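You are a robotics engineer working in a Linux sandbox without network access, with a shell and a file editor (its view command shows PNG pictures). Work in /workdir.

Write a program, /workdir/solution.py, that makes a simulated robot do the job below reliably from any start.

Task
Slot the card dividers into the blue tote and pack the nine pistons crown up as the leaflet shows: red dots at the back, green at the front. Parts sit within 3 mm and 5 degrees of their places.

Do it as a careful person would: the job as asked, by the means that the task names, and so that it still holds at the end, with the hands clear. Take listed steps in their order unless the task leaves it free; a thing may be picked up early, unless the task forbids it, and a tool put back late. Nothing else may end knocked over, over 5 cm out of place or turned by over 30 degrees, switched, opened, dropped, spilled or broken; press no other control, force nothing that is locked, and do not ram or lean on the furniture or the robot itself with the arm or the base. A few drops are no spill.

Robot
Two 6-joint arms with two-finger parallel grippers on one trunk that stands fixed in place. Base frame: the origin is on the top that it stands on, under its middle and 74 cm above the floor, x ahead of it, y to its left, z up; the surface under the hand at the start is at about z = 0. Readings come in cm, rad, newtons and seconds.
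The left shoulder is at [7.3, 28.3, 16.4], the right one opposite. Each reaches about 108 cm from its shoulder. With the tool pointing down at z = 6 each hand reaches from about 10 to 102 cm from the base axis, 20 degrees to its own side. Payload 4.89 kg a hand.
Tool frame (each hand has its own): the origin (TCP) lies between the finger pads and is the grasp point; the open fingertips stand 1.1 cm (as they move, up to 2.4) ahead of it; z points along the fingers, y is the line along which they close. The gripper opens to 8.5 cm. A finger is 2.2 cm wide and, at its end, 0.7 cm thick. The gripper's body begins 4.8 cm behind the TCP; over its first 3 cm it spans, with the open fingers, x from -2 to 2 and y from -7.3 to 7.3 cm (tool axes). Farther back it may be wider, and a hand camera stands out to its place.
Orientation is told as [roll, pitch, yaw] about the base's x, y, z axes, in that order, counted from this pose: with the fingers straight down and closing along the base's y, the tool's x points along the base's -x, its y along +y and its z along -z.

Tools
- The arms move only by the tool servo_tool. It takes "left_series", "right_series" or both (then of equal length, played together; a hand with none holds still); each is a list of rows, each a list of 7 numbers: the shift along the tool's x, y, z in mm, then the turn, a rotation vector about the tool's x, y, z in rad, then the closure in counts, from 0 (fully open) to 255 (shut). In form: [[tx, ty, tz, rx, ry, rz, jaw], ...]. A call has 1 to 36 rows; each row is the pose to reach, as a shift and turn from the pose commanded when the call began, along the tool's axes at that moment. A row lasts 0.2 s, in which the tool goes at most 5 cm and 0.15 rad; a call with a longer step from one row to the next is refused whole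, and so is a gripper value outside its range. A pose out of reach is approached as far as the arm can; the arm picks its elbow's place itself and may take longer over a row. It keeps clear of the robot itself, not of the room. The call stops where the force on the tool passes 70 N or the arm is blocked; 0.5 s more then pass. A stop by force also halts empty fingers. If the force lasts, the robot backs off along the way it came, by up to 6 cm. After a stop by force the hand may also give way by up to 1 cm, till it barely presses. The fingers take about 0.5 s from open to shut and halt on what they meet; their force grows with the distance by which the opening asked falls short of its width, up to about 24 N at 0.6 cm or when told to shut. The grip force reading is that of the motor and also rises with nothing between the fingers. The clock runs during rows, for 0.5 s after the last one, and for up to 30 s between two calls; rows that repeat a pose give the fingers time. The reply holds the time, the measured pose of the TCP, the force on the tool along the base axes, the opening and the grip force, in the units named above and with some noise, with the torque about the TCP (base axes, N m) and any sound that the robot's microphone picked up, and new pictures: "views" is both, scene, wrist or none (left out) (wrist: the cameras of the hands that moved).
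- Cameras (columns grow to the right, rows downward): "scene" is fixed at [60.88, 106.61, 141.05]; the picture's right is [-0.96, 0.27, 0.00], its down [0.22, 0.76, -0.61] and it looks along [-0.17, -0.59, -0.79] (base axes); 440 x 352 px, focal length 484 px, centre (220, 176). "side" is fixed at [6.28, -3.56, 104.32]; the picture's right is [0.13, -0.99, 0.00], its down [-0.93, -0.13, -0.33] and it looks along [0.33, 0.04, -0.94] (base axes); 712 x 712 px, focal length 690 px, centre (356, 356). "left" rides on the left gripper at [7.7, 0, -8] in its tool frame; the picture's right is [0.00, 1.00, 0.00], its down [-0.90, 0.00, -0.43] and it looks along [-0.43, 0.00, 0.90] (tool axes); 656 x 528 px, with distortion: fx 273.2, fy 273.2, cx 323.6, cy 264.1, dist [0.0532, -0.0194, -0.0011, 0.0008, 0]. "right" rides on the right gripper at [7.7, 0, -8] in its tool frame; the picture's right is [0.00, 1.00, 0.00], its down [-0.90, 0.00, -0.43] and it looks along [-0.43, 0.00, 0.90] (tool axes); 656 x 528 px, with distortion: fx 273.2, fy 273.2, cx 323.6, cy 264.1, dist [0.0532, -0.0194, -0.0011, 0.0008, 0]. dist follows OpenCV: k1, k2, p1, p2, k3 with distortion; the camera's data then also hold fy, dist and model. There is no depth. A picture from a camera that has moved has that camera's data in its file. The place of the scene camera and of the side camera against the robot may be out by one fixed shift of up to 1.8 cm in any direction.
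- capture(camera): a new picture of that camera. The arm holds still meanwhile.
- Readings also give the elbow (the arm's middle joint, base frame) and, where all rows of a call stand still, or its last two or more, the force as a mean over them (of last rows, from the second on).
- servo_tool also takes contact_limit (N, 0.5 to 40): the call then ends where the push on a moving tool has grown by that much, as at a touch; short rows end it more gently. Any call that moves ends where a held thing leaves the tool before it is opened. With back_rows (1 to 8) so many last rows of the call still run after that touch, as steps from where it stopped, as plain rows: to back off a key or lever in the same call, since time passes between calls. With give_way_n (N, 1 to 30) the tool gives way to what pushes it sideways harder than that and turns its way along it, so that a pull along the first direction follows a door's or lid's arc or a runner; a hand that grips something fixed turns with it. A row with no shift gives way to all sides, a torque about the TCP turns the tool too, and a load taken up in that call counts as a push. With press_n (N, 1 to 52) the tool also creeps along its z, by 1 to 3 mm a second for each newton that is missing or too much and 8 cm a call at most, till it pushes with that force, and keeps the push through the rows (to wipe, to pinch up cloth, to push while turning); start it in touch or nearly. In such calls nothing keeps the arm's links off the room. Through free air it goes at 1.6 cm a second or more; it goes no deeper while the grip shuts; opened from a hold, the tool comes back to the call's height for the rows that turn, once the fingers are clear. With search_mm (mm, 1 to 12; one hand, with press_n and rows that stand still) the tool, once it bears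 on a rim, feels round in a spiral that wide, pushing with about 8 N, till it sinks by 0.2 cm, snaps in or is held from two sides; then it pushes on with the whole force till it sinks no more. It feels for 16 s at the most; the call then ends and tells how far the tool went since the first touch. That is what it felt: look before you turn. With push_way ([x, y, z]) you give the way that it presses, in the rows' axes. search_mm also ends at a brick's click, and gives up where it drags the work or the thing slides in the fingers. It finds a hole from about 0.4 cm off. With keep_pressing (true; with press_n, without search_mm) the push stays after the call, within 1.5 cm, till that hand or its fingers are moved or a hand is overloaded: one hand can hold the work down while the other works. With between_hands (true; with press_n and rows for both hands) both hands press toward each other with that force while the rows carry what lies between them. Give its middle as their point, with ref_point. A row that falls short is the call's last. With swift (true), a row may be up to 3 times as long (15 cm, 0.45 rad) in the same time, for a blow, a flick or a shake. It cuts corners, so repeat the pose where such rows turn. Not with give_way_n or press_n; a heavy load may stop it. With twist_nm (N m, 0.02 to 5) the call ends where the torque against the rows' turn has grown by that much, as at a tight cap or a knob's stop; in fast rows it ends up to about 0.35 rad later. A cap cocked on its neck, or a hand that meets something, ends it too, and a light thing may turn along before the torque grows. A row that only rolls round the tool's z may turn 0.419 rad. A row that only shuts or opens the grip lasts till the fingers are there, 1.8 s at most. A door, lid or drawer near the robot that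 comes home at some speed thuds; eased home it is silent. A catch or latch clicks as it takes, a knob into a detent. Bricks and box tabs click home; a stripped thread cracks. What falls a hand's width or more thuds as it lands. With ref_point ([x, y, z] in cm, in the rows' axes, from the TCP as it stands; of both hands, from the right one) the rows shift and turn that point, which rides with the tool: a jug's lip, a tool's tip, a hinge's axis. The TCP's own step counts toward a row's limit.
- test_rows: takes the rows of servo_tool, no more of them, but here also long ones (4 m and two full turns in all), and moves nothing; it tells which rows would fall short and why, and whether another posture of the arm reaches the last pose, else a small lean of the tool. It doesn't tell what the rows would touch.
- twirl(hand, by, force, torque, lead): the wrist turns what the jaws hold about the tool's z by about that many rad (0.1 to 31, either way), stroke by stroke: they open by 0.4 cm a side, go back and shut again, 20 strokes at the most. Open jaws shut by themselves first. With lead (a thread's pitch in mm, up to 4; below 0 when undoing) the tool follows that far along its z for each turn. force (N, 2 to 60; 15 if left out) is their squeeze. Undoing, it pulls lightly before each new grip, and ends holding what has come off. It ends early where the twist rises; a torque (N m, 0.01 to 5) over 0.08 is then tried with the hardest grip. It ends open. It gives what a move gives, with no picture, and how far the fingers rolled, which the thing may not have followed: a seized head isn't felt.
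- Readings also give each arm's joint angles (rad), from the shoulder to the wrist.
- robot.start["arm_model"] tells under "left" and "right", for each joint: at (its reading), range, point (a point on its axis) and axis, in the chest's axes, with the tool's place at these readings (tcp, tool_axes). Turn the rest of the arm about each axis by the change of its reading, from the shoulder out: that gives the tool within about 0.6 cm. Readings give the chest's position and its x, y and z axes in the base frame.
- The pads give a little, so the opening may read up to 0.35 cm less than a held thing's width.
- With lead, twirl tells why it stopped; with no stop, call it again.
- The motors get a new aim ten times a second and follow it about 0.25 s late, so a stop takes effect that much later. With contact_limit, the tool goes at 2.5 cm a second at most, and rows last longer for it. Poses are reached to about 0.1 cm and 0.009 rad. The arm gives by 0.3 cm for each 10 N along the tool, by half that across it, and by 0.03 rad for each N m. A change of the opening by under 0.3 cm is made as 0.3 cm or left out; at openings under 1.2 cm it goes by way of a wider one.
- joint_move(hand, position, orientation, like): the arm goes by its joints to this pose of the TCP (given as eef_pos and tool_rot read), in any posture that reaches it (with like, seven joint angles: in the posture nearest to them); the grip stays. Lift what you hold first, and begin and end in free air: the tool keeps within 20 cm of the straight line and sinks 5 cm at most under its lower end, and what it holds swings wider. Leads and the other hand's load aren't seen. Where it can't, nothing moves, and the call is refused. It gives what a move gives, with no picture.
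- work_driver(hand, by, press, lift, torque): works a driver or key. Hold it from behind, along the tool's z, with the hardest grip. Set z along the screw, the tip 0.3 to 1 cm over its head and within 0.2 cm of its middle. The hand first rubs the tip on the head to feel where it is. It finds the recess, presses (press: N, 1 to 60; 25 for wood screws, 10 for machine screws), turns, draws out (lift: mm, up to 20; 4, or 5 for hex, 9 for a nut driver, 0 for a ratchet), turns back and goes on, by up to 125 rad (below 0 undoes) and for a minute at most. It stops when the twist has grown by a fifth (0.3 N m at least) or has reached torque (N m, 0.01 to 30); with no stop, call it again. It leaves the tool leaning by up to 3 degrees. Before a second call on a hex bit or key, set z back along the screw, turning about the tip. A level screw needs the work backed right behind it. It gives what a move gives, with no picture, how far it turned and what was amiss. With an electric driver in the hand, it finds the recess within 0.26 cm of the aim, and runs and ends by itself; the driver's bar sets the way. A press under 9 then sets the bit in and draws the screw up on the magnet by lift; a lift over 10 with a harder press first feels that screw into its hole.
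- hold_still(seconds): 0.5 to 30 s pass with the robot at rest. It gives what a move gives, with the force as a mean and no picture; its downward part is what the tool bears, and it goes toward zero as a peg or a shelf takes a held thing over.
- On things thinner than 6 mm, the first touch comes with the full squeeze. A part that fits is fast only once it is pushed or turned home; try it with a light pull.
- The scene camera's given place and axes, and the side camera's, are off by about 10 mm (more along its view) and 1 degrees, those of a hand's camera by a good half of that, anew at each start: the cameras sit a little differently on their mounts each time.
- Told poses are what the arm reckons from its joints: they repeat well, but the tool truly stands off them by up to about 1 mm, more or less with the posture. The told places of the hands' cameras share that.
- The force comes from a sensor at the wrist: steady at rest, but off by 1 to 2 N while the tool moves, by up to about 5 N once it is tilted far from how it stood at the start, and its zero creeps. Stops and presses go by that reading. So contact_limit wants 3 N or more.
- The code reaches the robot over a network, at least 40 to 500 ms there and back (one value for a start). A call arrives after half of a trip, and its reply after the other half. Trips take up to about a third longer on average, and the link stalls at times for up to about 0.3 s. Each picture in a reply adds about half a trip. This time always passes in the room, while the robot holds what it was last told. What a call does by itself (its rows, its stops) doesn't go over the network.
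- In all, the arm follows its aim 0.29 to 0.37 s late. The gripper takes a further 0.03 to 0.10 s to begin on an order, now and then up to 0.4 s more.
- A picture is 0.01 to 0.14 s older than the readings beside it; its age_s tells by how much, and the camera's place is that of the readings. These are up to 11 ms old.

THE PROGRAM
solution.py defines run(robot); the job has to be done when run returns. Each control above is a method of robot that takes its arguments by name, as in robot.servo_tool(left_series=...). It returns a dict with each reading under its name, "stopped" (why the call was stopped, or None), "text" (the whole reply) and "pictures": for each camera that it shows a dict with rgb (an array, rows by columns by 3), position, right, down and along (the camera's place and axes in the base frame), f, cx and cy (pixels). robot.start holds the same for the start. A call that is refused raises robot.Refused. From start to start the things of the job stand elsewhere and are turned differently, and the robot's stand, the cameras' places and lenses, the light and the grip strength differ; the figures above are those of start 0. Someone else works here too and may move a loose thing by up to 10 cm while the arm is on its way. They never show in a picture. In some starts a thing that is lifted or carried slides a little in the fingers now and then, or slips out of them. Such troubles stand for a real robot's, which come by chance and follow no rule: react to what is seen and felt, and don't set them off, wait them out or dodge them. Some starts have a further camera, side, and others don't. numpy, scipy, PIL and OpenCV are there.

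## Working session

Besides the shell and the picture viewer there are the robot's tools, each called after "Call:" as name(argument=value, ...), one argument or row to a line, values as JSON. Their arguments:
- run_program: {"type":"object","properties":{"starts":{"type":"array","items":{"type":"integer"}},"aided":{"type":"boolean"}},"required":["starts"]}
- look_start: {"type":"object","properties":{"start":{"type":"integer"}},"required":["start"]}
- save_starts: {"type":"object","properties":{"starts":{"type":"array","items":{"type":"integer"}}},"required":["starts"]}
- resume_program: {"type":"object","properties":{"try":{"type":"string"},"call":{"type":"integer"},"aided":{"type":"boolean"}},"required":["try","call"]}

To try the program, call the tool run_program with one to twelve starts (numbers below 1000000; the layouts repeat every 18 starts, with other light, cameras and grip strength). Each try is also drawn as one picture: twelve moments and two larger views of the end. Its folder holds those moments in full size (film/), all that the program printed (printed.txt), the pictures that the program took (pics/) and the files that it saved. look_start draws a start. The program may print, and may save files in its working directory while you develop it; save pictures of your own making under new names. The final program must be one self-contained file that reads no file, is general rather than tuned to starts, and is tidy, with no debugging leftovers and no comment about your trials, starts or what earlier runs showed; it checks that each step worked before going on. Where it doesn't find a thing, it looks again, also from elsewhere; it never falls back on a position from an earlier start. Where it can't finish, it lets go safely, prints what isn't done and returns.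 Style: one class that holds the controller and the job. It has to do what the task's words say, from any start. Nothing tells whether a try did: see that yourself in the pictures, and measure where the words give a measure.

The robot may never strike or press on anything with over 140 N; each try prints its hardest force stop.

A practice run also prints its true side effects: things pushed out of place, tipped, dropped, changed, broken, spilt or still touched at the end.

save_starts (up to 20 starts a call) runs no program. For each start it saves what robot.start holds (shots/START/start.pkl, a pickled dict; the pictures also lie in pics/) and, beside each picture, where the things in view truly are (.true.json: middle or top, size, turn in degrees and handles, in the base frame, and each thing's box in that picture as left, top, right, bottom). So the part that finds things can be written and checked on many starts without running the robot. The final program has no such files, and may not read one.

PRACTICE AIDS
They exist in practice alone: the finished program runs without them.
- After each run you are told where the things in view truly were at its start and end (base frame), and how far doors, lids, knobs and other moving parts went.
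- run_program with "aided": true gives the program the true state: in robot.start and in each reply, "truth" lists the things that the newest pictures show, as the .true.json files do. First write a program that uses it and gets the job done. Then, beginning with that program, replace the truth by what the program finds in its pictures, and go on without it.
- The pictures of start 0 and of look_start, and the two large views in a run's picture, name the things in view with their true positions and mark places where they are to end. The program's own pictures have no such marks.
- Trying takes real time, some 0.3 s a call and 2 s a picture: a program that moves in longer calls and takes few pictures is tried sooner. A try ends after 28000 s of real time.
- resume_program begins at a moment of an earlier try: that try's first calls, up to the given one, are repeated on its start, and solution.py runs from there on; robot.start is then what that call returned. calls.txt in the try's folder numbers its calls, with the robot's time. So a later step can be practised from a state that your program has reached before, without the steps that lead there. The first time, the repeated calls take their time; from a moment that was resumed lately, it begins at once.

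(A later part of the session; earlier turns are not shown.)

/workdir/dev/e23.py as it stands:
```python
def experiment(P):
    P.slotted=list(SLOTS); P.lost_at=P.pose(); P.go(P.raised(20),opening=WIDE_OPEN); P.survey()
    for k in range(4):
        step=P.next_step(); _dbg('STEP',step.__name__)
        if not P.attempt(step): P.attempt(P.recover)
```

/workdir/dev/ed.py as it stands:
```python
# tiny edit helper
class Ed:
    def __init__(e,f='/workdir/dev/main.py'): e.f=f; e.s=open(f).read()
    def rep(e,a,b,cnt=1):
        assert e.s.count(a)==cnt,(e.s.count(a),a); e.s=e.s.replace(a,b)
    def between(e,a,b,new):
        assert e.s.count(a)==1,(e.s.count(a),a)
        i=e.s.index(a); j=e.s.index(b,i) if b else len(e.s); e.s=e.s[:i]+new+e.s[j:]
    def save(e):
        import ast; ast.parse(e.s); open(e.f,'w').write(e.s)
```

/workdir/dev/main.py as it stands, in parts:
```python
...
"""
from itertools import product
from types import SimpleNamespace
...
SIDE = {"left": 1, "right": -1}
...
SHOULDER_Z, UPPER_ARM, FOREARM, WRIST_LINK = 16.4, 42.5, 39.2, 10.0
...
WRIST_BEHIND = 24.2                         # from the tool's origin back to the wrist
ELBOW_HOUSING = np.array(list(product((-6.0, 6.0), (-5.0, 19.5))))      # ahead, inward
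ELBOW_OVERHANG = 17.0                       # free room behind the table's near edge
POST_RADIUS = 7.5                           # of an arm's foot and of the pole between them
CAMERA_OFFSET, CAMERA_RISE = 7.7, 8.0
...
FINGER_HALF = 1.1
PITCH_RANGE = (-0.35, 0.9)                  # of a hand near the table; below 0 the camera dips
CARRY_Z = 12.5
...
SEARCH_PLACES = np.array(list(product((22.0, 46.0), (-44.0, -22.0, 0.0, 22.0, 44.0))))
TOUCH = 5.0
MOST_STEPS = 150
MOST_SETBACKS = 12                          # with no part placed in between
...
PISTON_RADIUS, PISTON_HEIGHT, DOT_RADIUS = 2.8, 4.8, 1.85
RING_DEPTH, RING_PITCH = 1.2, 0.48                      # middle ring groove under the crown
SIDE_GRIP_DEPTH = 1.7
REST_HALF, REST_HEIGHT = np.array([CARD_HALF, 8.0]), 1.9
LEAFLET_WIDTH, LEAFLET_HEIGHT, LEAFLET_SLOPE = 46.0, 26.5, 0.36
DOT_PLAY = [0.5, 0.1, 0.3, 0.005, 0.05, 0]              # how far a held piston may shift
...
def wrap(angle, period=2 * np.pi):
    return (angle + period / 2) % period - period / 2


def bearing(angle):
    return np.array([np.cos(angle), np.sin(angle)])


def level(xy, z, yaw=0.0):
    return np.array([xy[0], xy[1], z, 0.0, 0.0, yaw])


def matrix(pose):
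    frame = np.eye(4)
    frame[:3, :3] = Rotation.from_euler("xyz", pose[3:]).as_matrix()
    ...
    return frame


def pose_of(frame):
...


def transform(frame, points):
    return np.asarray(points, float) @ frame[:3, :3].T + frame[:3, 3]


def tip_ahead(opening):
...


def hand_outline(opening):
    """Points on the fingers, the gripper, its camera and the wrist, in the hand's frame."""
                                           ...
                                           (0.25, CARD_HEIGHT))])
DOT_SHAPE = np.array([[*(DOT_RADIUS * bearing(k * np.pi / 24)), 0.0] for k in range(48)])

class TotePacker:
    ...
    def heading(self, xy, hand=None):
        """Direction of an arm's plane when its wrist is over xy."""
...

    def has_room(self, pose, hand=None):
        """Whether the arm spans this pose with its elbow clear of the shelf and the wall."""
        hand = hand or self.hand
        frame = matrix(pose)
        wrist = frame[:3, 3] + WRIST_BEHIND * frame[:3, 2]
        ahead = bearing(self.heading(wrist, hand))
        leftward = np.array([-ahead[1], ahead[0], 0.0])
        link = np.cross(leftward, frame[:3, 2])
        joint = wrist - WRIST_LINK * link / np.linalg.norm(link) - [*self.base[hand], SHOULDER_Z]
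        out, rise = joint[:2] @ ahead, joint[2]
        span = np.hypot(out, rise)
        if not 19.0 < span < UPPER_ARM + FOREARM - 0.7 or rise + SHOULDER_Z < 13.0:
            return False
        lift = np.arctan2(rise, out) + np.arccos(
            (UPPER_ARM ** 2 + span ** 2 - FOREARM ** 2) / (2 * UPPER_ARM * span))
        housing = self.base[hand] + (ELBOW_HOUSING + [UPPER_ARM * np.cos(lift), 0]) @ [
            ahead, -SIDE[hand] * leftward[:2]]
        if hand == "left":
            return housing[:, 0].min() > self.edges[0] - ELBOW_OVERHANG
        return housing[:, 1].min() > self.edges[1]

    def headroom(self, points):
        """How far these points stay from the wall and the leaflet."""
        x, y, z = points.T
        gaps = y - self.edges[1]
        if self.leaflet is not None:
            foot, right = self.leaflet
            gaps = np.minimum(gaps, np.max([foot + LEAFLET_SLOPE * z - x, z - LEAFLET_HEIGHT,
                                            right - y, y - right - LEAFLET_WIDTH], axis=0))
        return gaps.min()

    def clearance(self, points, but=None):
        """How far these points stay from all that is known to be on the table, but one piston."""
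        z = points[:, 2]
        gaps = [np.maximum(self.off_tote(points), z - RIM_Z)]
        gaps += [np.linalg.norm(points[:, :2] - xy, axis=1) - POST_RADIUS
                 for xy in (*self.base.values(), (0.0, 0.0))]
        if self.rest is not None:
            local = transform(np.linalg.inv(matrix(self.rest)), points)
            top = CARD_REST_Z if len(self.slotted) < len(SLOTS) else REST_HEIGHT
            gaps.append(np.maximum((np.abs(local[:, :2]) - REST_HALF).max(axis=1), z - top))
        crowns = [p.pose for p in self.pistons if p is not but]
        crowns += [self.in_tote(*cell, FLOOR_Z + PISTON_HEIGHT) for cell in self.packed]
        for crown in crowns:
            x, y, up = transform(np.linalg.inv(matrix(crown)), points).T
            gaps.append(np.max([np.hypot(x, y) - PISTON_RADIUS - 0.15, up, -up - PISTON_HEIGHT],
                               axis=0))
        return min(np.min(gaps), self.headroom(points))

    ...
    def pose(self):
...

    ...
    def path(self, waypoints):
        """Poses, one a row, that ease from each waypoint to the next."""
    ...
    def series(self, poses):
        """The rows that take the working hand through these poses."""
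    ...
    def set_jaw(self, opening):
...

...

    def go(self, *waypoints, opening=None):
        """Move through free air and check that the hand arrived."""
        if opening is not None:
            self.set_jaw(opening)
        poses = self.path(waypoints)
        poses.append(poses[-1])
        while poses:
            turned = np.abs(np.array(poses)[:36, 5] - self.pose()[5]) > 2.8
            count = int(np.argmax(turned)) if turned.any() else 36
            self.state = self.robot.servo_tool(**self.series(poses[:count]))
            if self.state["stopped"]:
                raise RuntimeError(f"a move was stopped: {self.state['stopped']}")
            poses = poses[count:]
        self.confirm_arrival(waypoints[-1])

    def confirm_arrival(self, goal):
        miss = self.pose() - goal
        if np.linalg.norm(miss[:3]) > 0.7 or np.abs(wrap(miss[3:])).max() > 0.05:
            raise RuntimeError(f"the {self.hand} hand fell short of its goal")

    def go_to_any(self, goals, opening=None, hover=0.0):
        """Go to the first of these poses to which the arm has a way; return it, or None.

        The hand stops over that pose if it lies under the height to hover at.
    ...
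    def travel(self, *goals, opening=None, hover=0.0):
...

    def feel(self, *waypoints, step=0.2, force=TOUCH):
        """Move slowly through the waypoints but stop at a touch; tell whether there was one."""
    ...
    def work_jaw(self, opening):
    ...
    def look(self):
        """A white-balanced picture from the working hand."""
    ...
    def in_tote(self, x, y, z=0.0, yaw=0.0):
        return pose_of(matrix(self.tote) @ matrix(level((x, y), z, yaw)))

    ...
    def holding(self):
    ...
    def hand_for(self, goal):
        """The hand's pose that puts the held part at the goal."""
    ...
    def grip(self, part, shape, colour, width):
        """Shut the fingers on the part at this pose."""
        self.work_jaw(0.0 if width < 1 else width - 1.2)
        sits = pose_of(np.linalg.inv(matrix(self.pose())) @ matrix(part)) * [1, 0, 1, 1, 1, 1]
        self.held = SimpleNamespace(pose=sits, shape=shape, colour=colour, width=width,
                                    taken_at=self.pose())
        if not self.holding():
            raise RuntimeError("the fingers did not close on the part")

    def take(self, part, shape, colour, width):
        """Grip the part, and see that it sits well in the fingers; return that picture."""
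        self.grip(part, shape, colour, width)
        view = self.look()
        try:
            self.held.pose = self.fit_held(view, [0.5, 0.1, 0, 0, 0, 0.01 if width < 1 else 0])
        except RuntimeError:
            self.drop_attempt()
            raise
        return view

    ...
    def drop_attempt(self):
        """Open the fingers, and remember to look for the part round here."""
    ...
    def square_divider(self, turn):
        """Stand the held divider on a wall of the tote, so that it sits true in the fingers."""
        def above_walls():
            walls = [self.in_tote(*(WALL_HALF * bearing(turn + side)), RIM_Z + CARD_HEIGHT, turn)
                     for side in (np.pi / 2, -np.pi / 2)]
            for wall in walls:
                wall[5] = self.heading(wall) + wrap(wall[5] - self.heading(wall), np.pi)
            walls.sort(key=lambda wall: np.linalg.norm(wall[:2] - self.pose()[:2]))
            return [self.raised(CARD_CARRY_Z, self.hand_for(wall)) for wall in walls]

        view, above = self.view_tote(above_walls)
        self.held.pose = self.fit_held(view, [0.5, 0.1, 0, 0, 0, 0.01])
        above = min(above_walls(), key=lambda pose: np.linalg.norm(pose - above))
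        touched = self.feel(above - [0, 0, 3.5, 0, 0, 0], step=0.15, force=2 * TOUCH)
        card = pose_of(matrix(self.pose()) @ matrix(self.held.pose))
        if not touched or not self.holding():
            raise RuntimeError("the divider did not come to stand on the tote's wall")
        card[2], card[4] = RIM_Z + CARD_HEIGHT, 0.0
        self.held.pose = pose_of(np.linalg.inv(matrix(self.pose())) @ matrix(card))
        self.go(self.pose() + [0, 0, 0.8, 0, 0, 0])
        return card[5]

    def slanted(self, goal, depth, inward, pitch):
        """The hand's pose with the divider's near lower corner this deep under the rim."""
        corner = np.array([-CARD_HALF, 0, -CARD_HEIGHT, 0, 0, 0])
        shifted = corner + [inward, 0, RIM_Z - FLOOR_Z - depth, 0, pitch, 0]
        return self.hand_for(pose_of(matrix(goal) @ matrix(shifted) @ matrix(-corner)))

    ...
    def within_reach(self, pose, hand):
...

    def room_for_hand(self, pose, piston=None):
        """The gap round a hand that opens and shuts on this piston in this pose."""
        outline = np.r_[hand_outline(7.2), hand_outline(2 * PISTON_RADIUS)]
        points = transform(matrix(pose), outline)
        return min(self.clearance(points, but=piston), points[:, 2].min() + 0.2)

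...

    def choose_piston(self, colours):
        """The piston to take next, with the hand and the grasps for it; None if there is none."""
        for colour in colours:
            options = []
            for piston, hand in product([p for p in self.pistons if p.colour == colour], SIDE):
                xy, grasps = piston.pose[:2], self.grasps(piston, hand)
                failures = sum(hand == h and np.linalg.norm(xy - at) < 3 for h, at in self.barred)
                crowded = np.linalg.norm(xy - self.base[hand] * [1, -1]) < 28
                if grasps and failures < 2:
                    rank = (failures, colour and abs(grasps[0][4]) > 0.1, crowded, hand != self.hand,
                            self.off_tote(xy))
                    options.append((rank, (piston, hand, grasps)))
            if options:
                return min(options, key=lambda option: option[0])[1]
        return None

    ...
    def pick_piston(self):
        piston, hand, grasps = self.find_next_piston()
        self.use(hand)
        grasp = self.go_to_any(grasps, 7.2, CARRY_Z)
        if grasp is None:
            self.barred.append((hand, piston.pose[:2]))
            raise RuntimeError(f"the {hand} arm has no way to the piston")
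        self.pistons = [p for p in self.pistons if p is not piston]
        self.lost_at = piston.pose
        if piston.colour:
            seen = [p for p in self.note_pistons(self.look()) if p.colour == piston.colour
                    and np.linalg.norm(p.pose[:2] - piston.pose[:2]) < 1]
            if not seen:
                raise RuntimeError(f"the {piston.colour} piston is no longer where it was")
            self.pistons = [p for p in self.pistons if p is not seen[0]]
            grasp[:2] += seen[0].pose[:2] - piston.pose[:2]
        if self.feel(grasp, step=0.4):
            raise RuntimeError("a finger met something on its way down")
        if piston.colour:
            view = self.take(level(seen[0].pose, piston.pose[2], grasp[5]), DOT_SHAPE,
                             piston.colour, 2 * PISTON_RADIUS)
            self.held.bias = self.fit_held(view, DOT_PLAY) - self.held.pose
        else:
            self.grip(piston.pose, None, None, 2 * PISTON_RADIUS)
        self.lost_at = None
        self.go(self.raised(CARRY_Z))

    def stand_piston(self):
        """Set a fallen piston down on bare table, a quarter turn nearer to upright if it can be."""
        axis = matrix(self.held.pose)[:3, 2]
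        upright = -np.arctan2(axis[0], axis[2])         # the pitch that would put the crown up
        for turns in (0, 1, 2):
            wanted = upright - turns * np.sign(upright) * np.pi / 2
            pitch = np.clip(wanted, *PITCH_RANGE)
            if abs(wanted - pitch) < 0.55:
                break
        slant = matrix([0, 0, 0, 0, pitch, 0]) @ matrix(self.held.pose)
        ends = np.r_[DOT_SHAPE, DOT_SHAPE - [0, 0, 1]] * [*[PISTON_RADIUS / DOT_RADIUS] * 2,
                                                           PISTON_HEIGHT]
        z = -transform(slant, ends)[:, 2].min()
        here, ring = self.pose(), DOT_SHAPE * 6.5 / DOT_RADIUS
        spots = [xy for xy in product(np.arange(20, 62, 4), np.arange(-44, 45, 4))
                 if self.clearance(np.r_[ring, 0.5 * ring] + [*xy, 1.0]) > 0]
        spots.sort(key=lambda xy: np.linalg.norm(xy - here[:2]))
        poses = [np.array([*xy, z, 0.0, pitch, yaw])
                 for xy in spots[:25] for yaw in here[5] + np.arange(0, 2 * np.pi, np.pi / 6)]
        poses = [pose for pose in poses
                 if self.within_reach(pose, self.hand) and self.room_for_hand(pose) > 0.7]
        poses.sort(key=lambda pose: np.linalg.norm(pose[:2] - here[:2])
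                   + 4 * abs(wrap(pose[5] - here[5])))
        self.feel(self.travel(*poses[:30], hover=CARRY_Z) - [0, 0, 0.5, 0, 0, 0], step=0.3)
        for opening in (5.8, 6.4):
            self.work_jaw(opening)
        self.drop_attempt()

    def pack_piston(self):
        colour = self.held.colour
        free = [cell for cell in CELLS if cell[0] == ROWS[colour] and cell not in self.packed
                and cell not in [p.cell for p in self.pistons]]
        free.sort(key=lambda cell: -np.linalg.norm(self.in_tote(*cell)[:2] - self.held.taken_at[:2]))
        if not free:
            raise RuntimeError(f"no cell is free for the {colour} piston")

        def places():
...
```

View /workdir/runs/021_start9/film.png

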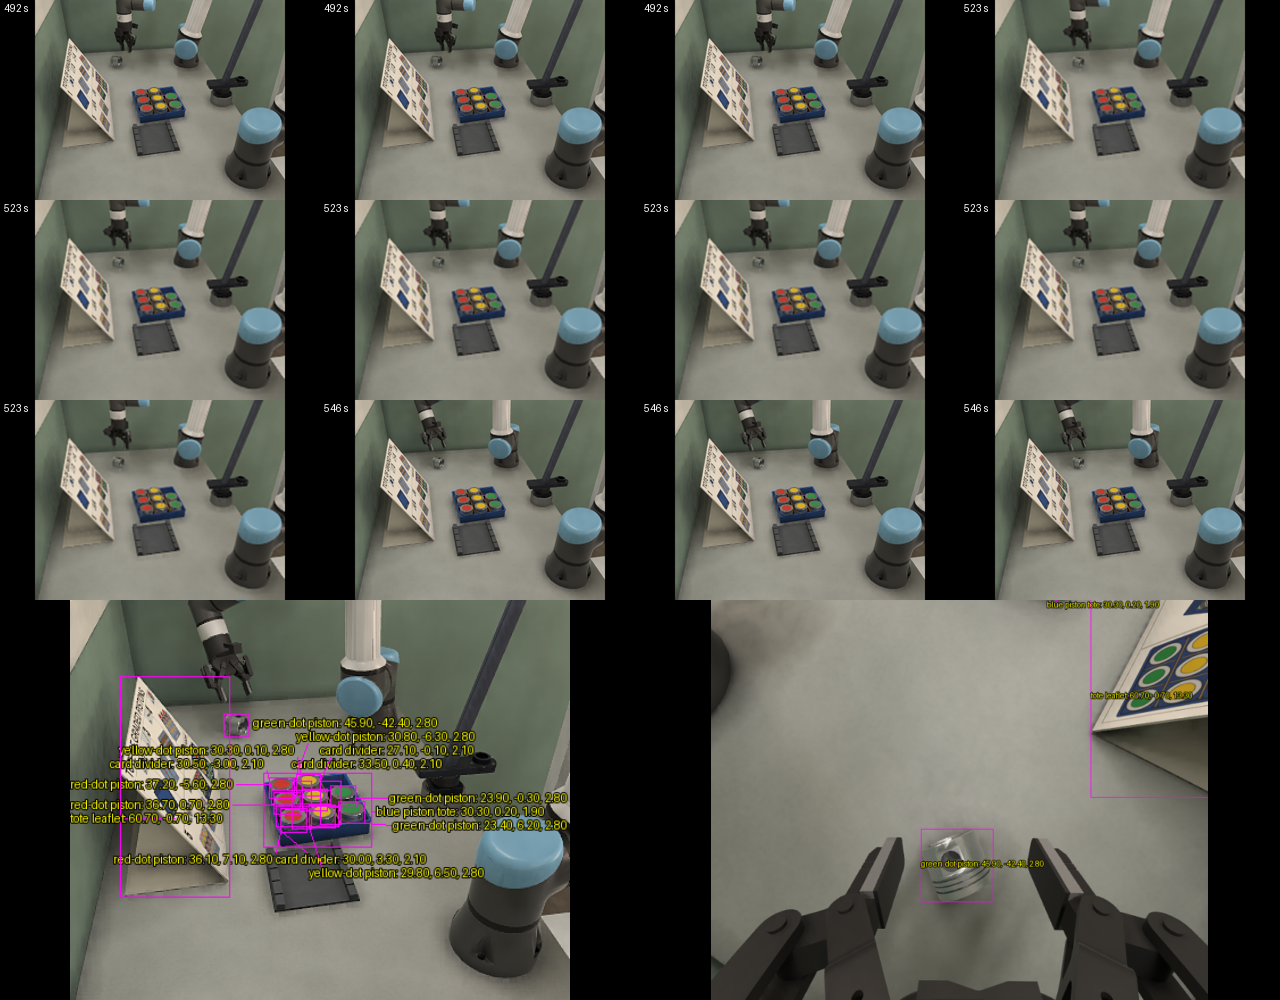

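```bash
cd /workdir; python - <<'E'
import sys; sys.path.insert(0,'dev')
from ed import *
e=Ed(); rep,between=e.rep,e.between
between("    def has_room(","    def clearance(",'''    def has_room(self, pose, hand=None):
        """Whether the arm spans this pose with its elbow and wrist clear of the room."""
        hand = hand or self.hand
        frame = matrix(pose)
        wrist = frame[:3, 3] + WRIST_BEHIND * frame[:3, 2]
        ahead = bearing(self.heading(wrist, hand))
        leftward = np.array([-ahead[1], ahead[0], 0.0])
        link = np.cross(leftward, frame[:3, 2])
        joint = wrist - WRIST_LINK * link / np.linalg.norm(link)
        out, rise = (joint[:2] - self.base[hand]) @ ahead, joint[2] - SHOULDER_Z
        span = np.hypot(out, rise)
        forearm = [*(self.base[hand] + out * ahead), joint[2]]
        if (not 19.0 < span < UPPER_ARM + FOREARM - 0.7 or joint[2] < 13.0
                or self.headroom(np.array([joint, forearm])) < JOINT_RADIUS):
            return False
        lift = np.arctan2(rise, out) + np.arccos(
            (UPPER_ARM ** 2 + span ** 2 - FOREARM ** 2) / (2 * UPPER_ARM * span))
        housing = self.base[hand] + (ELBOW_HOUSING + [UPPER_ARM * np.cos(lift), 0]) @ [
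            ahead, -SIDE[hand] * leftward[:2]]
        if hand == "left":
            return housing[:, 0].min() > self.edges[0] - ELBOW_OVERHANG
        return housing[:, 1].min() > self.edges[1]

    def headroom(self, points):
        """How far these points stay from the side wall, the leaflet and the wall behind it."""
        x, y, z = points.T
        gaps = [y - self.edges[1]]
        if self.leaflet is not None:
            foot, right = self.leaflet
            gaps += [foot + LEAFLET_DEPTH - x,
                     np.max([foot + LEAFLET_SLOPE * z - x, z - LEAFLET_HEIGHT, right - y,
                             y - right - LEAFLET_WIDTH], axis=0)]
        return np.min(gaps)

''')
rep("LEAFLET_WIDTH, LEAFLET_HEIGHT, LEAFLET_SLOPE = 46.0, 26.5, 0.36","LEAFLET_WIDTH, LEAFLET_DEPTH, LEAFLET_HEIGHT, LEAFLET_SLOPE = 46.0, 21.5, 26.5, 0.36")
rep("POST_RADIUS = 7.5 ","JOINT_RADIUS = 5.5                          # of the joints at the wrist\nPOST_RADIUS = 7.5 ")
between("    def go(self","    def confirm_arrival(",'''    def go(self, *waypoints, opening=None):
        """Move through free air and check that the hand arrived; back away from what stops it."""
        if opening is not None:
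            self.set_jaw(opening)
        poses = self.path(waypoints)
        poses.append(poses[-1])
        while poses:
            start = self.pose()
            turned = np.abs(np.array(poses)[:36, 5] - start[5]) > 2.8
            count = int(np.argmax(turned)) if turned.any() else 36
            self.state = self.robot.servo_tool(**self.series(poses[:count]))
            why = self.state["stopped"]
            if why:
                if self.held is None or self.holding():
                    way = np.array([start] + poses[:count])
                    reached = np.linalg.norm((way - self.pose()) * [1, 1, 1, 20, 20, 20], axis=1).argmin()
                    self.state = self.robot.servo_tool(
                        **self.series(self.path([way[max(0, reached - 4)]])))
                raise RuntimeError(f"a move was cut short ({why})")
            poses = poses[count:]
        self.confirm_arrival(waypoints[-1])

''')
rep("""        grasp = self.go_to_any(grasps, 7.2, CARRY_Z)
        if grasp is None:
            self.barred.append((hand, piston.pose[:2]))
            raise RuntimeError(f"the {hand} arm has no way to the piston")
""","""        self.barred.append((hand, piston.pose[:2]))
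        grasp = self.travel(*grasps, opening=7.2, hover=CARRY_Z)
        self.barred.pop()
""")
e.save()
E
python dev/mk.py e23.py 012_start9 287
```

```text
(no output)
```

Call:
resume_program(
  try="012_start9",
  call=287,
  aided=true,
)

```text
start 9: the program ran to its end; ended at 614 s after 52 calls; force stops 0; side effects: none; picture: runs/022_start9/film.png
truly, at the start (base frame, cm): blue piston tote middle [30.4, 0.1, 1.9], turned -85.0 degrees; card divider middle [34.7, 25.9, 2.3], turned -90.0 degrees; card divider middle [34.7, 22.3, 2.3], turned -90.0 degrees; card divider middle [34.7, 18.7, 2.3], turned -90.0 degrees; card divider middle [34.7, 15.1, 2.3], turned -90.0 degrees; red-dot piston middle [24.0, -18.3, 2.4], turned -102.0 degrees; red-dot piston middle [49.0, 31.4, 2.4], turned -12.0 degrees; red-dot piston middle [24.7, -37.9, 2.4], turned 28.0 degrees; yellow-dot piston middle [40.8, -26.4, 2.4], turned 57.0 degrees; yellow-dot piston middle [45.7, -17.5, 2.4], turned 98.0 degrees; yellow-dot piston middle [15.5, 25.8, 2.4], turned 167.0 degrees; green-dot piston middle [34.9, -16.8, 2.4], turned -154.0 degrees; green-dot piston middle [41.2, -39.5, 2.4], turned -111.0 degrees; green-dot piston middle [30.6, -27.6, 2.4], turned -99.0 degrees; tote leaflet middle [60.7, -0.7, 13.3], turned -88.0 degrees; divider rest middle [34.7, 20.5, 1.0], turned -90.0 degrees
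truly, at the end (base frame, cm): blue piston tote middle [30.3, 0.2, 1.9], turned -85.0 degrees; card divider middle [33.5, 0.4, 2.1], turned -175.0 degrees; card divider middle [27.1, -0.1, 2.1], turned -175.0 degrees; card divider middle [30.0, 3.3, 2.1], turned -85.0 degrees; card divider middle [30.5, -3.0, 2.1], turned -85.0 degrees; red-dot piston middle [36.1, 7.1, 2.8], turned -97.0 degrees; red-dot piston middle [37.2, -5.6, 2.8], turned -7.0 degrees; red-dot piston middle [36.7, 0.7, 2.8], turned 18.0 degrees; yellow-dot piston middle [30.3, 0.1, 2.8], turned 62.0 degrees; yellow-dot piston middle [29.8, 6.5, 2.8], turned 103.0 degrees; yellow-dot piston middle [30.8, -6.3, 2.8], turned 141.0 degrees; green-dot piston middle [23.4, 6.2, 2.8], turned -149.0 degrees; green-dot piston middle [43.5, -43.5, 2.8], turned -129.0 degrees; green-dot piston middle [23.9, -0.3, 2.8], turned -95.0 degrees
real time 55 cpu 14 calls 339 []
```

```bash
cd /workdir; cut -c1-220 runs/022_start9/debug.txt | uniq | head -60
```

```text
   [291] look: ODD [('green-', [45.9, -42.4, 2.8], -127.0, 90, [-0.3, 5.9])]
   [297] survey: [] None [ 50.255 -22.994] [ -4.5 -63. ]
STEP pick_piston
   [306] search: [ 46.801 -43.097   2.78   -0.153   1.563  -0.809] 1.0
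   [306] see_fallen: [ 47.752 -43.83    2.79    0.      1.563  -0.657]
   [306] look_for_pistons: [ 41.18 -39.51] missing 0
   [309] feel: False short [ 0.005 -0.008 -0.006  0.004  0.003 -0.   ] [-0.7, -0.4, -0.4]
STEP g
   [314] feel: True short [ 0.01   0.08   0.506  0.005 -0.003  0.003] [-0.1, -0.7, 0.5]
   [318] stand_piston: [ 44.01  -43.92    2.82    0.005   0.368  -0.655]
STEP pick_piston
   [321] look: ODD [('green-', [43.5, -43.6, 2.8], -129.0, 90, [-0.4, 6.0])]
   [327] search: [ 44.408 -44.257   2.727  -0.064   1.576   2.415] 1.0
   [327] see_fallen: [ 45.354 -44.995   2.733   0.      1.566  -0.662]
   [327] look_for_pistons: [ 44.01 -43.92] missing 0
   [330] feel: False short [-0.004  0.03   0.026  0.005  0.003 -0.001] [-0.8, 0.0, 0.1]
STEP g
   [335] feel: True short [-0.05   0.04   0.424  0.002 -0.002 -0.002] [-0.6, -0.8, 0.5]
   [339] stand_piston: [ 43.95  -43.96    2.75    0.002   0.37   -0.665]
PRINT real time 55 cpu 14 calls 339 []
```

```bash
cd /workdir; python - <<'E'
import sys; sys.path.insert(0,'dev')
from ed import *
e=Ed(); rep,between=e.rep,e.between
rep("PITCH_RANGE = (-0.35, 0.9) ","PITCH_RANGE = (-0.55, 1.0) ")
between("    def stand_piston(","    def pack_piston(",'''    def bare_spots(self, radius):
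        """Places on the table with this much room round them, the nearest to the hand first."""
        disc = np.vstack([share * radius * CIRCLE for share in (0.4, 0.7, 1.0)])
        spots = [np.array(xy) for xy in product(np.arange(20, 62, 4), np.arange(-44, 45, 4))
                 if self.clearance(disc + [*xy, 1.0]) > 0]
        return sorted(spots, key=lambda xy: np.linalg.norm(xy - self.pose()[:2]))

    def stand_piston(self):
        """Stand a fallen piston up on bare table, or else lay it where that can be done next."""
        axis = matrix(self.held.pose)[:3, 2]
        upright = -np.arctan2(axis[0], axis[2])         # the pitch that would put the crown up
        for quarters in (0, 1, 2):
            wanted = upright - quarters * np.sign(upright) * np.pi / 2
            pitch = np.clip(wanted, *PITCH_RANGE)
            if abs(wanted - pitch) < 0.55:
                break
        z = -transform(matrix([0, 0, 0, 0, pitch, 0]) @ matrix(self.held.pose), PISTON_SHAPE)[:, 2].min()

        def suits(pose):
            return all(self.within_reach(p, self.hand) and self.room_for_hand(p) > 0.5
                       for p in [pose] + [np.r_[pose[:4], end, pose[5]]
                                          for end in PITCH_RANGE if quarters])

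        here = self.pose()
        poses = [np.array([*xy, z, 0.0, pitch, here[5] + turn])
                 for xy in self.bare_spots(6.5) for turn in np.arange(-np.pi, np.pi, np.pi / 6)]
        poses.sort(key=lambda pose: np.linalg.norm(pose[:2] - here[:2]) + 4 * abs(pose[5] - here[5]))
        pose = self.travel(*islice(filter(suits, poses), 20), hover=CARRY_Z)
        self.feel(pose - [0, 0, 0.5, 0, 0, 0], step=0.3)
        for opening in (5.8, 6.4):
            self.work_jaw(opening)
        self.drop_attempt()

''')
rep("from itertools import product","from itertools import islice, product")
rep("DOT_SHAPE = np.array([[*(DOT_RADIUS * bearing(k * np.pi / 24)), 0.0] for k in range(48)])","""CIRCLE = np.array([[*bearing(k * np.pi / 24), 0.0] for k in range(48)])
DOT_SHAPE = DOT_RADIUS * CIRCLE
PISTON_SHAPE = np.vstack([PISTON_RADIUS * CIRCLE - [0, 0, drop] for drop in (0, PISTON_HEIGHT)])""")
e.save()
E
sed -i 's/range(4)/range(7)/' dev/e23.py; sed -i 's/step=P.next_step();/step=P.next_step()\n        if step is None: break\n       /' dev/e23.py; cat dev/e23.py; python dev/mk.py e23.py 012_start9 287
```

```text
def experiment(P):
    P.slotted=list(SLOTS); P.lost_at=P.pose(); P.go(P.raised(20),opening=WIDE_OPEN); P.survey()
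    for k in range(7):
        step=P.next_step()
        if step is None: break
        _dbg('STEP',step.__name__)
        if not P.attempt(step): P.attempt(P.recover)
```

Call:
resume_program(
  try="012_start9",
  call=287,
  aided=true,
)

```text
start 9: the program ran to its end; ended at 680 s after 86 calls; force stops 0; side effects: none; picture: runs/023_start9/film.png
truly, at the start (base frame, cm): blue piston tote middle [30.4, 0.1, 1.9], turned -85.0 degrees; card divider middle [34.7, 25.9, 2.3], turned -90.0 degrees; card divider middle [34.7, 22.3, 2.3], turned -90.0 degrees; card divider middle [34.7, 18.7, 2.3], turned -90.0 degrees; card divider middle [34.7, 15.1, 2.3], turned -90.0 degrees; red-dot piston middle [24.0, -18.3, 2.4], turned -102.0 degrees; red-dot piston middle [49.0, 31.4, 2.4], turned -12.0 degrees; red-dot piston middle [24.7, -37.9, 2.4], turned 28.0 degrees; yellow-dot piston middle [40.8, -26.4, 2.4], turned 57.0 degrees; yellow-dot piston middle [45.7, -17.5, 2.4], turned 98.0 degrees; yellow-dot piston middle [15.5, 25.8, 2.4], turned 167.0 degrees; green-dot piston middle [34.9, -16.8, 2.4], turned -154.0 degrees; green-dot piston middle [41.2, -39.5, 2.4], turned -111.0 degrees; green-dot piston middle [30.6, -27.6, 2.4], turned -99.0 degrees; tote leaflet middle [60.7, -0.7, 13.3], turned -88.0 degrees; divider rest middle [34.7, 20.5, 1.0], turned -90.0 degrees
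truly, at the end (base frame, cm): blue piston tote middle [30.3, 0.2, 1.9], turned -85.0 degrees; card divider middle [33.5, 0.4, 2.1], turned -175.0 degrees; card divider middle [27.1, -0.1, 2.1], turned -175.0 degrees; card divider middle [30.0, 3.3, 2.1], turned -85.0 degrees; card divider middle [30.5, -3.0, 2.1], turned -85.0 degrees; red-dot piston middle [36.1, 7.1, 2.8], turned -97.0 degrees; red-dot piston middle [37.2, -5.6, 2.8], turned -7.0 degrees; red-dot piston middle [36.7, 0.7, 2.8], turned 18.0 degrees; yellow-dot piston middle [30.3, 0.1, 2.8], turned 62.0 degrees; yellow-dot piston middle [29.8, 6.5, 2.8], turned 103.0 degrees; yellow-dot piston middle [30.8, -6.3, 2.8], turned 141.0 degrees; green-dot piston middle [23.4, 6.2, 2.8], turned -149.0 degrees; green-dot piston middle [24.4, -6.7, 2.8], turned -116.0 degrees; green-dot piston middle [23.9, -0.3, 2.8], turned -95.0 degrees; tote leaflet middle [60.7, -0.7, 13.3], turned -88.0 degrees; divider rest middle [34.7, 20.8, 1.0], turned -88.0 degrees
real time 75 cpu 16 calls 373 []
```

```bash
cd /workdir; cut -c1-220 runs/023_start9/debug.txt | uniq | head -60; sed -i 's/range(7)/range(4)/' dev/e23.py; python dev/mk.py e23.py 012_start10 178
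```

```text
   [291] look: ODD [('green-', [45.9, -42.4, 2.8], -127.0, 90, [-0.3, 5.9])]
   [297] survey: [] None [ 50.208 -22.918] [ -4.5 -63. ]
STEP pick_piston
   [306] search: [ 46.776 -43.087   2.765  -0.049   1.57    2.435] 1.0
   [306] see_fallen: [ 47.726 -43.82    2.764   0.      1.571  -0.657]
   [306] look_for_pistons: [ 41.18 -39.51] missing 0
   [309] feel: False short [ 0.05  -0.048 -0.115  0.002 -0.003  0.002] [-0.4, -0.7, 0.2]
STEP g
   [314] feel: True short [-0.02  -0.03   0.505  0.002  0.001  0.   ] [-0.6, -0.5, 0.0]
   [318] stand_piston: [ 43.98  -32.03    2.69    0.002   0.333  -0.655]
STEP pick_piston
   [321] look: ODD [('green-', [43.4, -31.7, 2.8], -128.0, 90, [-0.4, 6.0])]
   [327] search: [ 44.314 -32.473   2.739  -0.009   1.565  -0.681] 1.0
   [327] see_fallen: [ 45.253 -33.221   2.745   0.      1.565  -0.672]
   [327] look_for_pistons: [ 43.98 -32.03] missing 0
   test 328 right hand would fall short: row 17, 18, 19, 20, 21, 22, 23, 24, 25, 26, 27, 28, 29, 30 (row 17: joint 6 at its end (1 is at the shoulder); short by 0
   test 329 right hand would fall short: row 15, 16, 17, 18, 19, 20, 21, 22, 23, 24, 25, 26, 27, 28, 29, 30 (row 15: joint 6 at its end (1 is at the shoulder); sh
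   [332] feel: False short [-0.002  0.022 -0.066  0.     0.005  0.002] [-1.3, -1.5, -0.5]
STEP g
   [337] feel: True short [ 0.01   0.03   0.569  0.002 -0.003 -0.003] [0.8, -1.3, -0.1]
   [341] stand_piston: [ 44.    -31.97    3.18    0.002  -0.553  -0.679]
STEP pick_piston
   [350] look_for_pistons: [ 44.   -31.97] missing 0
   [355] feel: False short [-0.005 -0.024 -0.061  0.001  0.005  0.002] [-0.6, -0.6, -0.6]
   [357] fit_held: right green [ 0.029 -0.015 -0.73  -0.001 -0.005 -0.002] 5.59 err [ 0.02 -0.06 -0.  ] green- 0
   [357] fit_held: right green [ 0.053 -0.013 -0.758 -0.001 -0.01  -0.002] 5.59 err [ 0.04 -0.04 -0.03] green- 0
STEP pack_piston
   [361] view_tote: [30.26   0.126  0.082]
   [361] fit_held: right green [ 0.06  -0.045 -0.76  -0.002 -0.01  -0.002] 5.59 err [ 0.05 -0.06  0.  ] green- 0
   [364] feel: True short [ 0.019 -0.006  0.388  0.002 -0.005 -0.003] [-0.4, -0.3, 0.1]
STEP inspect
   [370] view_tote: [30.261  0.133  0.083]
   [373] view_tote: [30.252  0.114  0.083]
PRINT real time 75 cpu 16 calls 373 []
```

Call:
resume_program(
  try="012_start10",
  call=178,
  aided=true,
)

```text
start 10: the program ran to its end; ended at 437 s after 91 calls; force stops 0; side effects: none; picture: runs/024_start10/film.png
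truly, at the start (base frame, cm): 
truly, at the end (base frame, cm): blue piston tote middle [28.9, 4.3, 1.9], turned -90.0 degrees; card divider middle [32.1, 4.3, 2.1], turned 0.0 degrees; card divider middle [25.7, 4.2, 2.1], turned -180.0 degrees; card divider middle [28.9, 7.5, 2.1], turned -90.0 degrees; card divider middle [28.9, 1.1, 2.1], turned -90.0 degrees; red-dot piston middle [35.2, 10.6, 2.8], turned -18.0 degrees; red-dot piston middle [32.4, 43.8, 2.4], turned -55.0 degrees; red-dot piston middle [13.8, -28.0, 2.8], turned 72.0 degrees; yellow-dot piston middle [36.8, -21.5, 2.4], turned 65.0 degrees; yellow-dot piston middle [39.9, -11.3, 2.4], turned 95.0 degrees; yellow-dot piston middle [16.7, 36.6, 2.4], turned -18.0 degrees; green-dot piston middle [31.8, -11.9, 2.4], turned 177.0 degrees; green-dot piston middle [40.7, -32.6, 2.4], turned -91.0 degrees; green-dot piston middle [27.7, -24.6, 2.4], turned -74.0 degrees; tote leaflet middle [55.7, -4.7, 13.3], turned -92.0 degrees; divider rest middle [32.6, 25.3, 1.0], turned -90.0 degrees
real time 45 cpu 8 calls 269 []
```

```bash
cd /workdir; cut -c1-220 runs/024_start10/debug.txt | uniq | head -60
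```

```text
   [182] look: ODD [('red-do', [13.8, -28.0, 2.8], 72.0, 90, [-1.1, 6.7])]
   [191] survey: [('r', 32.3, 43.8), ('y', 16.7, 36.6), ('y', 40.0, -11.3), ('g', 31.9, -12.1), ('y', 36.8, -21.5), ('g', 40.8, -32.5), ('g', 27.7, -24.5)] None [ 44.824 -29.203] [ -9.5 -58. ]
STEP pick_piston
   test 192 left hand would fall short: row 24, 25, 26, 27, 28, 29 (row 24: the arm would meet the other arm; short by 0.4 cm and 0.0 rad; no clear posture reache
   test 193 left hand would fall short: row 26, 27, 28, 29, 30 (row 26: the arm would meet the other arm; short by 0.4 cm and 0.0 rad; no clear posture reaches th
   [202] search: [ 12.689 -27.665   2.801   0.073   1.554  -0.263] 0.86
   [202] see_fallen: [ 11.556 -27.269   2.781   0.      1.588   2.806]
   [202] look_for_pistons: [ 18.57 -30.09] missing 0
   [206] park: left
   test 208 right hand would fall short: row 12, 13, 14, 15, 16, 17, 18, 19, 20, 21, 22 (row 12: the arm would meet the robot's body; short by 2.2 cm and 0.07 rad
PRINT Setback: the right arm has no way to its goal.
STEP pick_piston
   [213] park: right
   test 215 left hand would fall short: row 23, 24, 25, 26, 27, 28 (row 23: the arm would meet the other arm; short by 1.0 cm and 0.0 rad; no clear posture reache
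   test 216 left hand would fall short: row 26, 27, 28, 29, 30 (row 26: the arm would meet the other arm; short by 1.0 cm and 0.0 rad; no clear posture reaches th
   test 217 left hand would fall short: row 23, 24, 25, 26, 27, 28 (row 23: the arm would meet the other arm; short by 1.0 cm and 0.0 rad; no clear posture reache
   test 218 left hand would fall short: row 26, 27, 28, 29, 30 (row 26: the arm would meet the other arm; short by 1.0 cm and 0.0 rad; no clear posture reaches th
   test 219 left hand would fall short: row 25, 27, 28, 29, 30 (row 25: the arm would meet the other arm; short by 0.3 cm and 6.144 rad; no clear posture reaches 
   test 220 left hand would fall short: row 25, 26, 27, 28 (row 25: the arm would meet the robot's body; short by 0.5 cm and 0.0 rad; no clear posture reaches the
   test 221 left hand would fall short: row 28, 29, 30 (row 28: the arm would meet the robot's body; short by 2.6 cm and 0.0 rad; no clear posture reaches the las
   test 222 left hand would fall short: row 25, 26, 27, 28, 29, 30 (row 25: the arm would meet the other arm; short by 0.3 cm and 3.613 rad; no clear posture reac
   test 223 left hand would fall short: row 26, 27, 28 (row 26: the arm would meet the robot's body; short by 2.4 cm and 0.0 rad; no clear posture reaches the las
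   test 224 left hand would fall short: row 28, 29, 30 (row 28: the arm would meet the robot's body; short by 2.6 cm and 0.0 rad; no clear posture reaches the las
   test 225 left hand would fall short: row 25, 26, 27, 28, 29, 30 (row 25: joint 6 at its end (1 is at the shoulder); short by 0.2 cm and 1.03 rad; no clear post
   test 226 left hand would fall short: row 26, 27, 28 (row 26: the arm would meet the robot's body; short by 1.8 cm and 0.0 rad; no clear posture reaches the las
   test 227 left hand would fall short: row 28, 29, 30 (row 28: the arm would meet the robot's body; short by 1.8 cm and 0.0 rad; no clear posture reaches the las
   test 228 left hand would fall short: row 25, 26, 27, 28, 29, 30 (row 25: joint 6 at its end (1 is at the shoulder); short by 0.2 cm and 1.03 rad; no clear post
   test 229 left hand would fall short: row 25, 26, 27, 28, 29, 30 (row 25: the arm would meet the other arm; short by 0.2 cm and 2.182 rad; no clear posture reac
   test 230 left hand would fall short: row 26, 27, 28 (row 26: the arm would meet the robot's body; short by 1.5 cm and 0.0 rad; no clear posture reaches the las
   test 231 left hand would fall short: row 26, 27, 28 (row 26: the arm would meet the robot's body; short by 2.0 cm and 0.0 rad; no clear posture reaches the las
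   test 232 left hand would fall short: row 25, 26, 27, 28, 29, 30 (row 25: the arm would meet the other arm; short by 0.2 cm and 2.339 rad; no clear posture reac
   test 233 left hand would fall short: row 26, 27, 28 (row 26: the arm would meet the robot's body; short by 2.3 cm and 0.0 rad; no clear posture reaches the las
   test 234 left hand would fall short: row 25, 26, 27, 28, 29, 30 (row 25: the arm would meet the other arm; short by 0.2 cm and 2.409 rad; no clear posture reac
PRINT Setback: the left arm has no way to its goal.
STEP pick_piston
   [239] park: left
   test 241 right hand would fall short: row 12, 13, 14, 15, 16, 17, 18, 19, 20, 21, 22 (row 12: the arm would meet the robot's body; short by 2.2 cm and 0.07 rad
PRINT Setback: the right arm has no way to its goal.
STEP pick_piston
   [246] park: right
   test 248 left hand would fall short: row 23, 24, 25, 26, 27, 28 (row 23: the arm would meet the other arm; short by 1.1 cm and 0.0 rad; no clear posture reache
   test 249 left hand would fall short: row 26, 27, 28, 29, 30 (row 26: the arm would meet the other arm; short by 1.0 cm and 0.0 rad; no clear posture reaches th
   test 250 left hand would fall short: row 23, 24, 25, 26, 27, 28 (row 23: the arm would meet the other arm; short by 1.0 cm and 0.0 rad; no clear posture reache
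   test 251 left hand would fall short: row 26, 27, 28, 29, 30 (row 26: the arm would meet the other arm; short by 1.0 cm and 0.0 rad; no clear posture reaches th
   test 252 left hand would fall short: row 25, 27, 28, 29, 30 (row 25: the arm would meet the other arm; short by 0.4 cm and 6.161 rad; no clear posture reaches 
   test 253 left hand would fall short: row 23, 24, 25, 26, 27, 28 (row 23: the arm would meet the other arm; short by 0.6 cm and 0.0 rad; no clear posture reache
   test 254 left hand would fall short: row 26, 27, 28, 29, 30 (row 26: the arm would meet the other arm; short by 0.6 cm and 0.0 rad; no clear posture reaches th
   test 255 left hand would fall short: row 25, 26, 27, 28, 29, 30 (row 25: the arm would meet the other arm; short by 0.3 cm and 3.648 rad; no clear posture reac
   test 256 left hand would fall short: row 25, 26, 27, 28 (row 25: the arm would meet the robot's body; short by 1.3 cm and 0.0 rad; no clear posture reaches the
   test 257 left hand would fall short: row 28, 29, 30 (row 28: the arm would meet the robot's body; short by 3.6 cm and 0.0 rad; no clear posture reaches the las
   test 258 left hand would fall short: row 25, 26, 27, 28, 29, 30 (row 25: joint 6 at its end (1 is at the shoulder); short by 0.2 cm and 1.03 rad; no clear post
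   test 259 left hand would fall short: row 25, 26, 27, 28 (row 25: the arm would meet the robot's body; short by 1.3 cm and 0.0 rad; no clear posture reaches the
   test 260 left hand would fall short: row 28, 29, 30 (row 28: the arm would meet the robot's body; short by 3.6 cm and 0.0 rad; no clear posture reaches the las
   test 261 left hand would fall short: row 25, 26, 27, 28, 29, 30 (row 25: joint 6 at its end (1 is at the shoulder); short by 0.2 cm and 1.03 rad; no clear post
   test 262 left hand would fall short: row 25, 26, 27, 28, 29, 30 (row 25: the arm would meet the other arm; short by 0.2 cm and 2.182 rad; no clear posture reac
   test 263 left hand would fall short: row 25, 26, 27, 28 (row 25: the arm would meet the robot's body; short by 1.3 cm and 0.0 rad; no clear posture reaches the
   test 264 left hand would fall short: row 25, 26, 27, 28 (row 25: the arm would meet the robot's body; short by 1.4 cm and 0.0 rad; no clear posture reaches the
   test 265 left hand would fall short: row 25, 26, 27, 28, 29, 30 (row 25: the arm would meet the other arm; short by 0.2 cm and 2.339 rad; no clear posture reac
   test 266 left hand would fall short: row 25, 26, 27, 28 (row 25: the arm would meet the robot's body; short by 1.7 cm and 0.0 rad; no clear posture reaches the
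   test 267 left hand would fall short: row 25, 26, 27, 28, 29, 30 (row 25: the arm would meet the other arm; short by 0.2 cm and 2.426 rad; no clear posture reac
```

```bash
cd /workdir; python - <<'E'
import sys; sys.path.insert(0,'dev')
from ed import *
e=Ed(); rep,between=e.rep,e.between
rep('''def transform(frame, points):''','''def chain(*poses):
    """The pose that results when each one is counted from the one before."""
    return pose_of(np.linalg.multi_dot([matrix(pose) for pose in poses]))


def transform(frame, points):''')
between("    def room_for_hand(","    def choose_piston(",'''    def room_for_hand(self, pose, width, but=None):
        """The gap round a hand that opens and shuts on a piston in this pose."""
        points = transform(matrix(pose), np.r_[hand_outline(width + GRIP_GAP), hand_outline(width)])
        return min(self.clearance(points, but), points[:, 2].min() + 0.1)

    @staticmethod
    def grip_width(piston, grasp):
        end_to_end = abs(matrix(piston.pose)[:3, 2] @ matrix(grasp)[:3, 1]) > 0.7
        return PISTON_HEIGHT if end_to_end else 2 * PISTON_RADIUS

    def top_grasps(self, piston, hand):
        """Costs and poses for taking a standing piston by the top of its flank."""
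        for lean, yaw in product((0.0, 0.25, -0.25), np.arange(-np.pi, np.pi, np.pi / 12)):
            tips = [*piston.pose[:2], piston.pose[2] - 1.2 + FINGER_HALF * abs(lean), 0, lean, yaw]
            yield (0.3 * abs(wrap(yaw - self.heading(self.tote, hand))) + 40 * abs(lean),
                   chain(tips, level((0, 0), tip_ahead(2 * PISTON_RADIUS))))

    @staticmethod
    def side_grasps(piston):
        """Costs and poses for taking a fallen piston.

        Across its flank, pitching the hand raises the crown; end to end, it can only be moved.
        """
        tilt = piston.pose[4]
        plumb = np.sin(tilt) < 0.2
        spins = np.arange(0, 2 * np.pi, np.pi / 12) if plumb else (0.0, 0.3, -0.3)
        for spin, flip, pitch in product(spins, (0, np.pi), np.linspace(*PITCH_RANGE, 8)):
            swing = PITCH_RANGE[1] - pitch if flip else pitch - PITCH_RANGE[0]
            yield (4 * max(0.0, min(tilt, np.pi / 2) - 0.2 - swing) + 3 * abs(spin) * (not plumb),
                   chain(piston.pose, [0, 0, -SIDE_GRIP_DEPTH, 0, -tilt, spin], [0, 0, 0, 0, pitch, flip],
                         level((0, 0), 0.7)))
        if abs(tilt - np.pi / 2) < 0.6:
            for spin, flip, height in product((0.0, 0.35, -0.35), (1, -1), (1.7, 2.9)):
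                yield (4 + abs(spin) + height,
                       chain(piston.pose, [0, 0, -PISTON_HEIGHT / 2, 0, -np.pi / 2, spin],
                             level((0, 0), height, flip * np.pi / 2)))

    def grasps(self, piston, hand):
        """Poses in which this hand has room to take the piston, the best first."""
        options = []
        for cost, grasp in self.top_grasps(piston, hand) if piston.colour else self.side_grasps(piston):
            if self.within_reach(grasp, hand):
                room = self.room_for_hand(grasp, self.grip_width(piston, grasp), piston)
                berth = self.clearance(transform(matrix(grasp), [[-CAMERA_OFFSET, 0, CAMERA_RISE]]))
                if room > 0.15:
                    options.append((cost - min(room, 1.0) - 0.3 * min(berth, 7.0), grasp))
        return [pose for _, pose in sorted(options, key=lambda option: option[0])]

''')
rep("""        grasp = self.travel(*grasps, opening=7.2, hover=CARRY_Z)
        self.barred.pop()
""","""        grasp = self.travel(*grasps, opening=2 * PISTON_RADIUS + GRIP_GAP, hover=CARRY_Z)
        self.barred.pop()
        width = self.grip_width(piston, grasp)
        self.set_jaw(width + GRIP_GAP)
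""")
rep("""            view = self.take(level(seen[0].pose, piston.pose[2], grasp[5]), DOT_SHAPE,
                             piston.colour, 2 * PISTON_RADIUS)
""","""            view = self.take(level(seen[0].pose, piston.pose[2], grasp[5]), DOT_SHAPE,
                             piston.colour, width)
""")
rep("self.grip(piston.pose, None, None, 2 * PISTON_RADIUS)","self.grip(piston.pose, None, None, width)")
rep("""        sits = pose_of(np.linalg.inv(matrix(self.pose())) @ matrix(part)) * [1, 0, 1, 1, 1, 1]
        self.held""","""        sits = pose_of(np.linalg.inv(matrix(self.pose())) @ matrix(part))
        self.held""")
rep("""        self.grip(part, shape, colour, width)
        view = self.look()
""","""        self.grip(part, shape, colour, width)
        self.held.pose[1] = 0.0
        view = self.look()
""")
between("    def stand_piston(","    def pack_piston(",'''    def stand_piston(self):
        """Stand a fallen piston up on bare table, or else lay it where that can be done next."""
        axis, width = matrix(self.held.pose)[:3, 2], self.held.width
        end_to_end = width == PISTON_HEIGHT
        upright = -np.arctan2(axis[0], axis[2])         # the pitch that would put the crown up
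        for quarters in (0, 1, 2):
            wanted = upright - quarters * np.sign(upright) * np.pi / 2
            pitch = 0.0 if end_to_end else np.clip(wanted, *PITCH_RANGE)
            if abs(wanted - pitch) < SETTLING_TILT:
                break
        slant = matrix([0, 0, 0, 0, pitch, 0]) @ matrix(self.held.pose)
        z = -transform(slant, PISTON_SHAPE)[:, 2].min()

        def suits(pose):
            later = [np.array([*pose[:3], 0.0, end, pose[5] + end_to_end * np.pi / 2])
                     for end in PITCH_RANGE if quarters or end_to_end]
            return all(self.within_reach(p, self.hand) and self.room_for_hand(p, width) > 0.5
                       for p in [pose] + later)

        here = self.pose()
        poses = [np.array([*xy, z, 0.0, pitch, here[5] + turn])
                 for xy in self.bare_spots(6.5) for turn in np.arange(-np.pi, np.pi, np.pi / 6)]
        poses.sort(key=lambda pose: np.linalg.norm(pose[:2] - here[:2]) + 4 * abs(pose[5] - here[5]))
        pose = self.travel(*islice(filter(suits, poses), 20), hover=CARRY_Z)
        self.feel(pose - [0, 0, 0.5, 0, 0, 0], step=0.3)
        for gap in (0.2, 0.8):
            self.work_jaw(width + gap)
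        self.drop_attempt()

''')
rep("TOUCH = 5.0\n","GRIP_GAP = 1.6                              # by which the fingers open wider than a part\nTOUCH = 5.0\n")
rep("SIDE_GRIP_DEPTH = 1.7\n","SIDE_GRIP_DEPTH = 1.7\nSETTLING_TILT = 0.55                                    # from which a piston rocks back upright\n")
rep("self.hand_for(pose_of(matrix(goal) @ matrix(shifted) @ matrix(-corner)))","self.hand_for(chain(goal, shifted, -corner))")
rep("card = pose_of(matrix(self.pose()) @ matrix(self.held.pose))","card = chain(self.pose(), self.held.pose)")
rep("return pose_of(matrix(self.tote) @ matrix(level((x, y), z, yaw)))","return chain(self.tote, level((x, y), z, yaw))")
e.save()
E
sed -i 's/range(4)/range(6)/' dev/e23.py; python dev/mk.py e23.py 012_start10 178
```

```text
(no output)
```

Call:
resume_program(
  try="012_start10",
  call=178,
  aided=true,
)

```text
start 10: the program ran to its end; ended at 499 s after 92 calls; force stops 0; side effects: tote red1 is still touched; picture: runs/025_start10/film.png
truly, at the start (base frame, cm): 
truly, at the end (base frame, cm): blue piston tote middle [28.9, 4.3, 1.9], turned -90.0 degrees; card divider middle [32.1, 4.3, 2.1], turned 0.0 degrees; card divider middle [25.7, 4.2, 2.1], turned -180.0 degrees; card divider middle [28.9, 7.5, 2.1], turned -90.0 degrees; card divider middle [28.9, 1.1, 2.1], turned -90.0 degrees; red-dot piston middle [35.2, 10.6, 2.8], turned -18.0 degrees; red-dot piston middle [32.4, 43.8, 9.1], turned -55.0 degrees; red-dot piston middle [35.3, 4.2, 2.8], turned 38.0 degrees; yellow-dot piston middle [36.8, -21.5, 2.4], turned 65.0 degrees; yellow-dot piston middle [39.9, -11.3, 2.4], turned 95.0 degrees; yellow-dot piston middle [16.7, 36.6, 2.4], turned -18.0 degrees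; green-dot piston middle [31.8, -11.9, 2.4], turned 177.0 degrees; green-dot piston middle [40.7, -32.6, 2.4], turned -91.0 degrees; green-dot piston middle [27.7, -24.5, 2.4], turned -74.0 degrees; divider rest middle [32.6, 25.3, 1.0], turned -90.0 degrees
real time 69 cpu 9 calls 270 []
```

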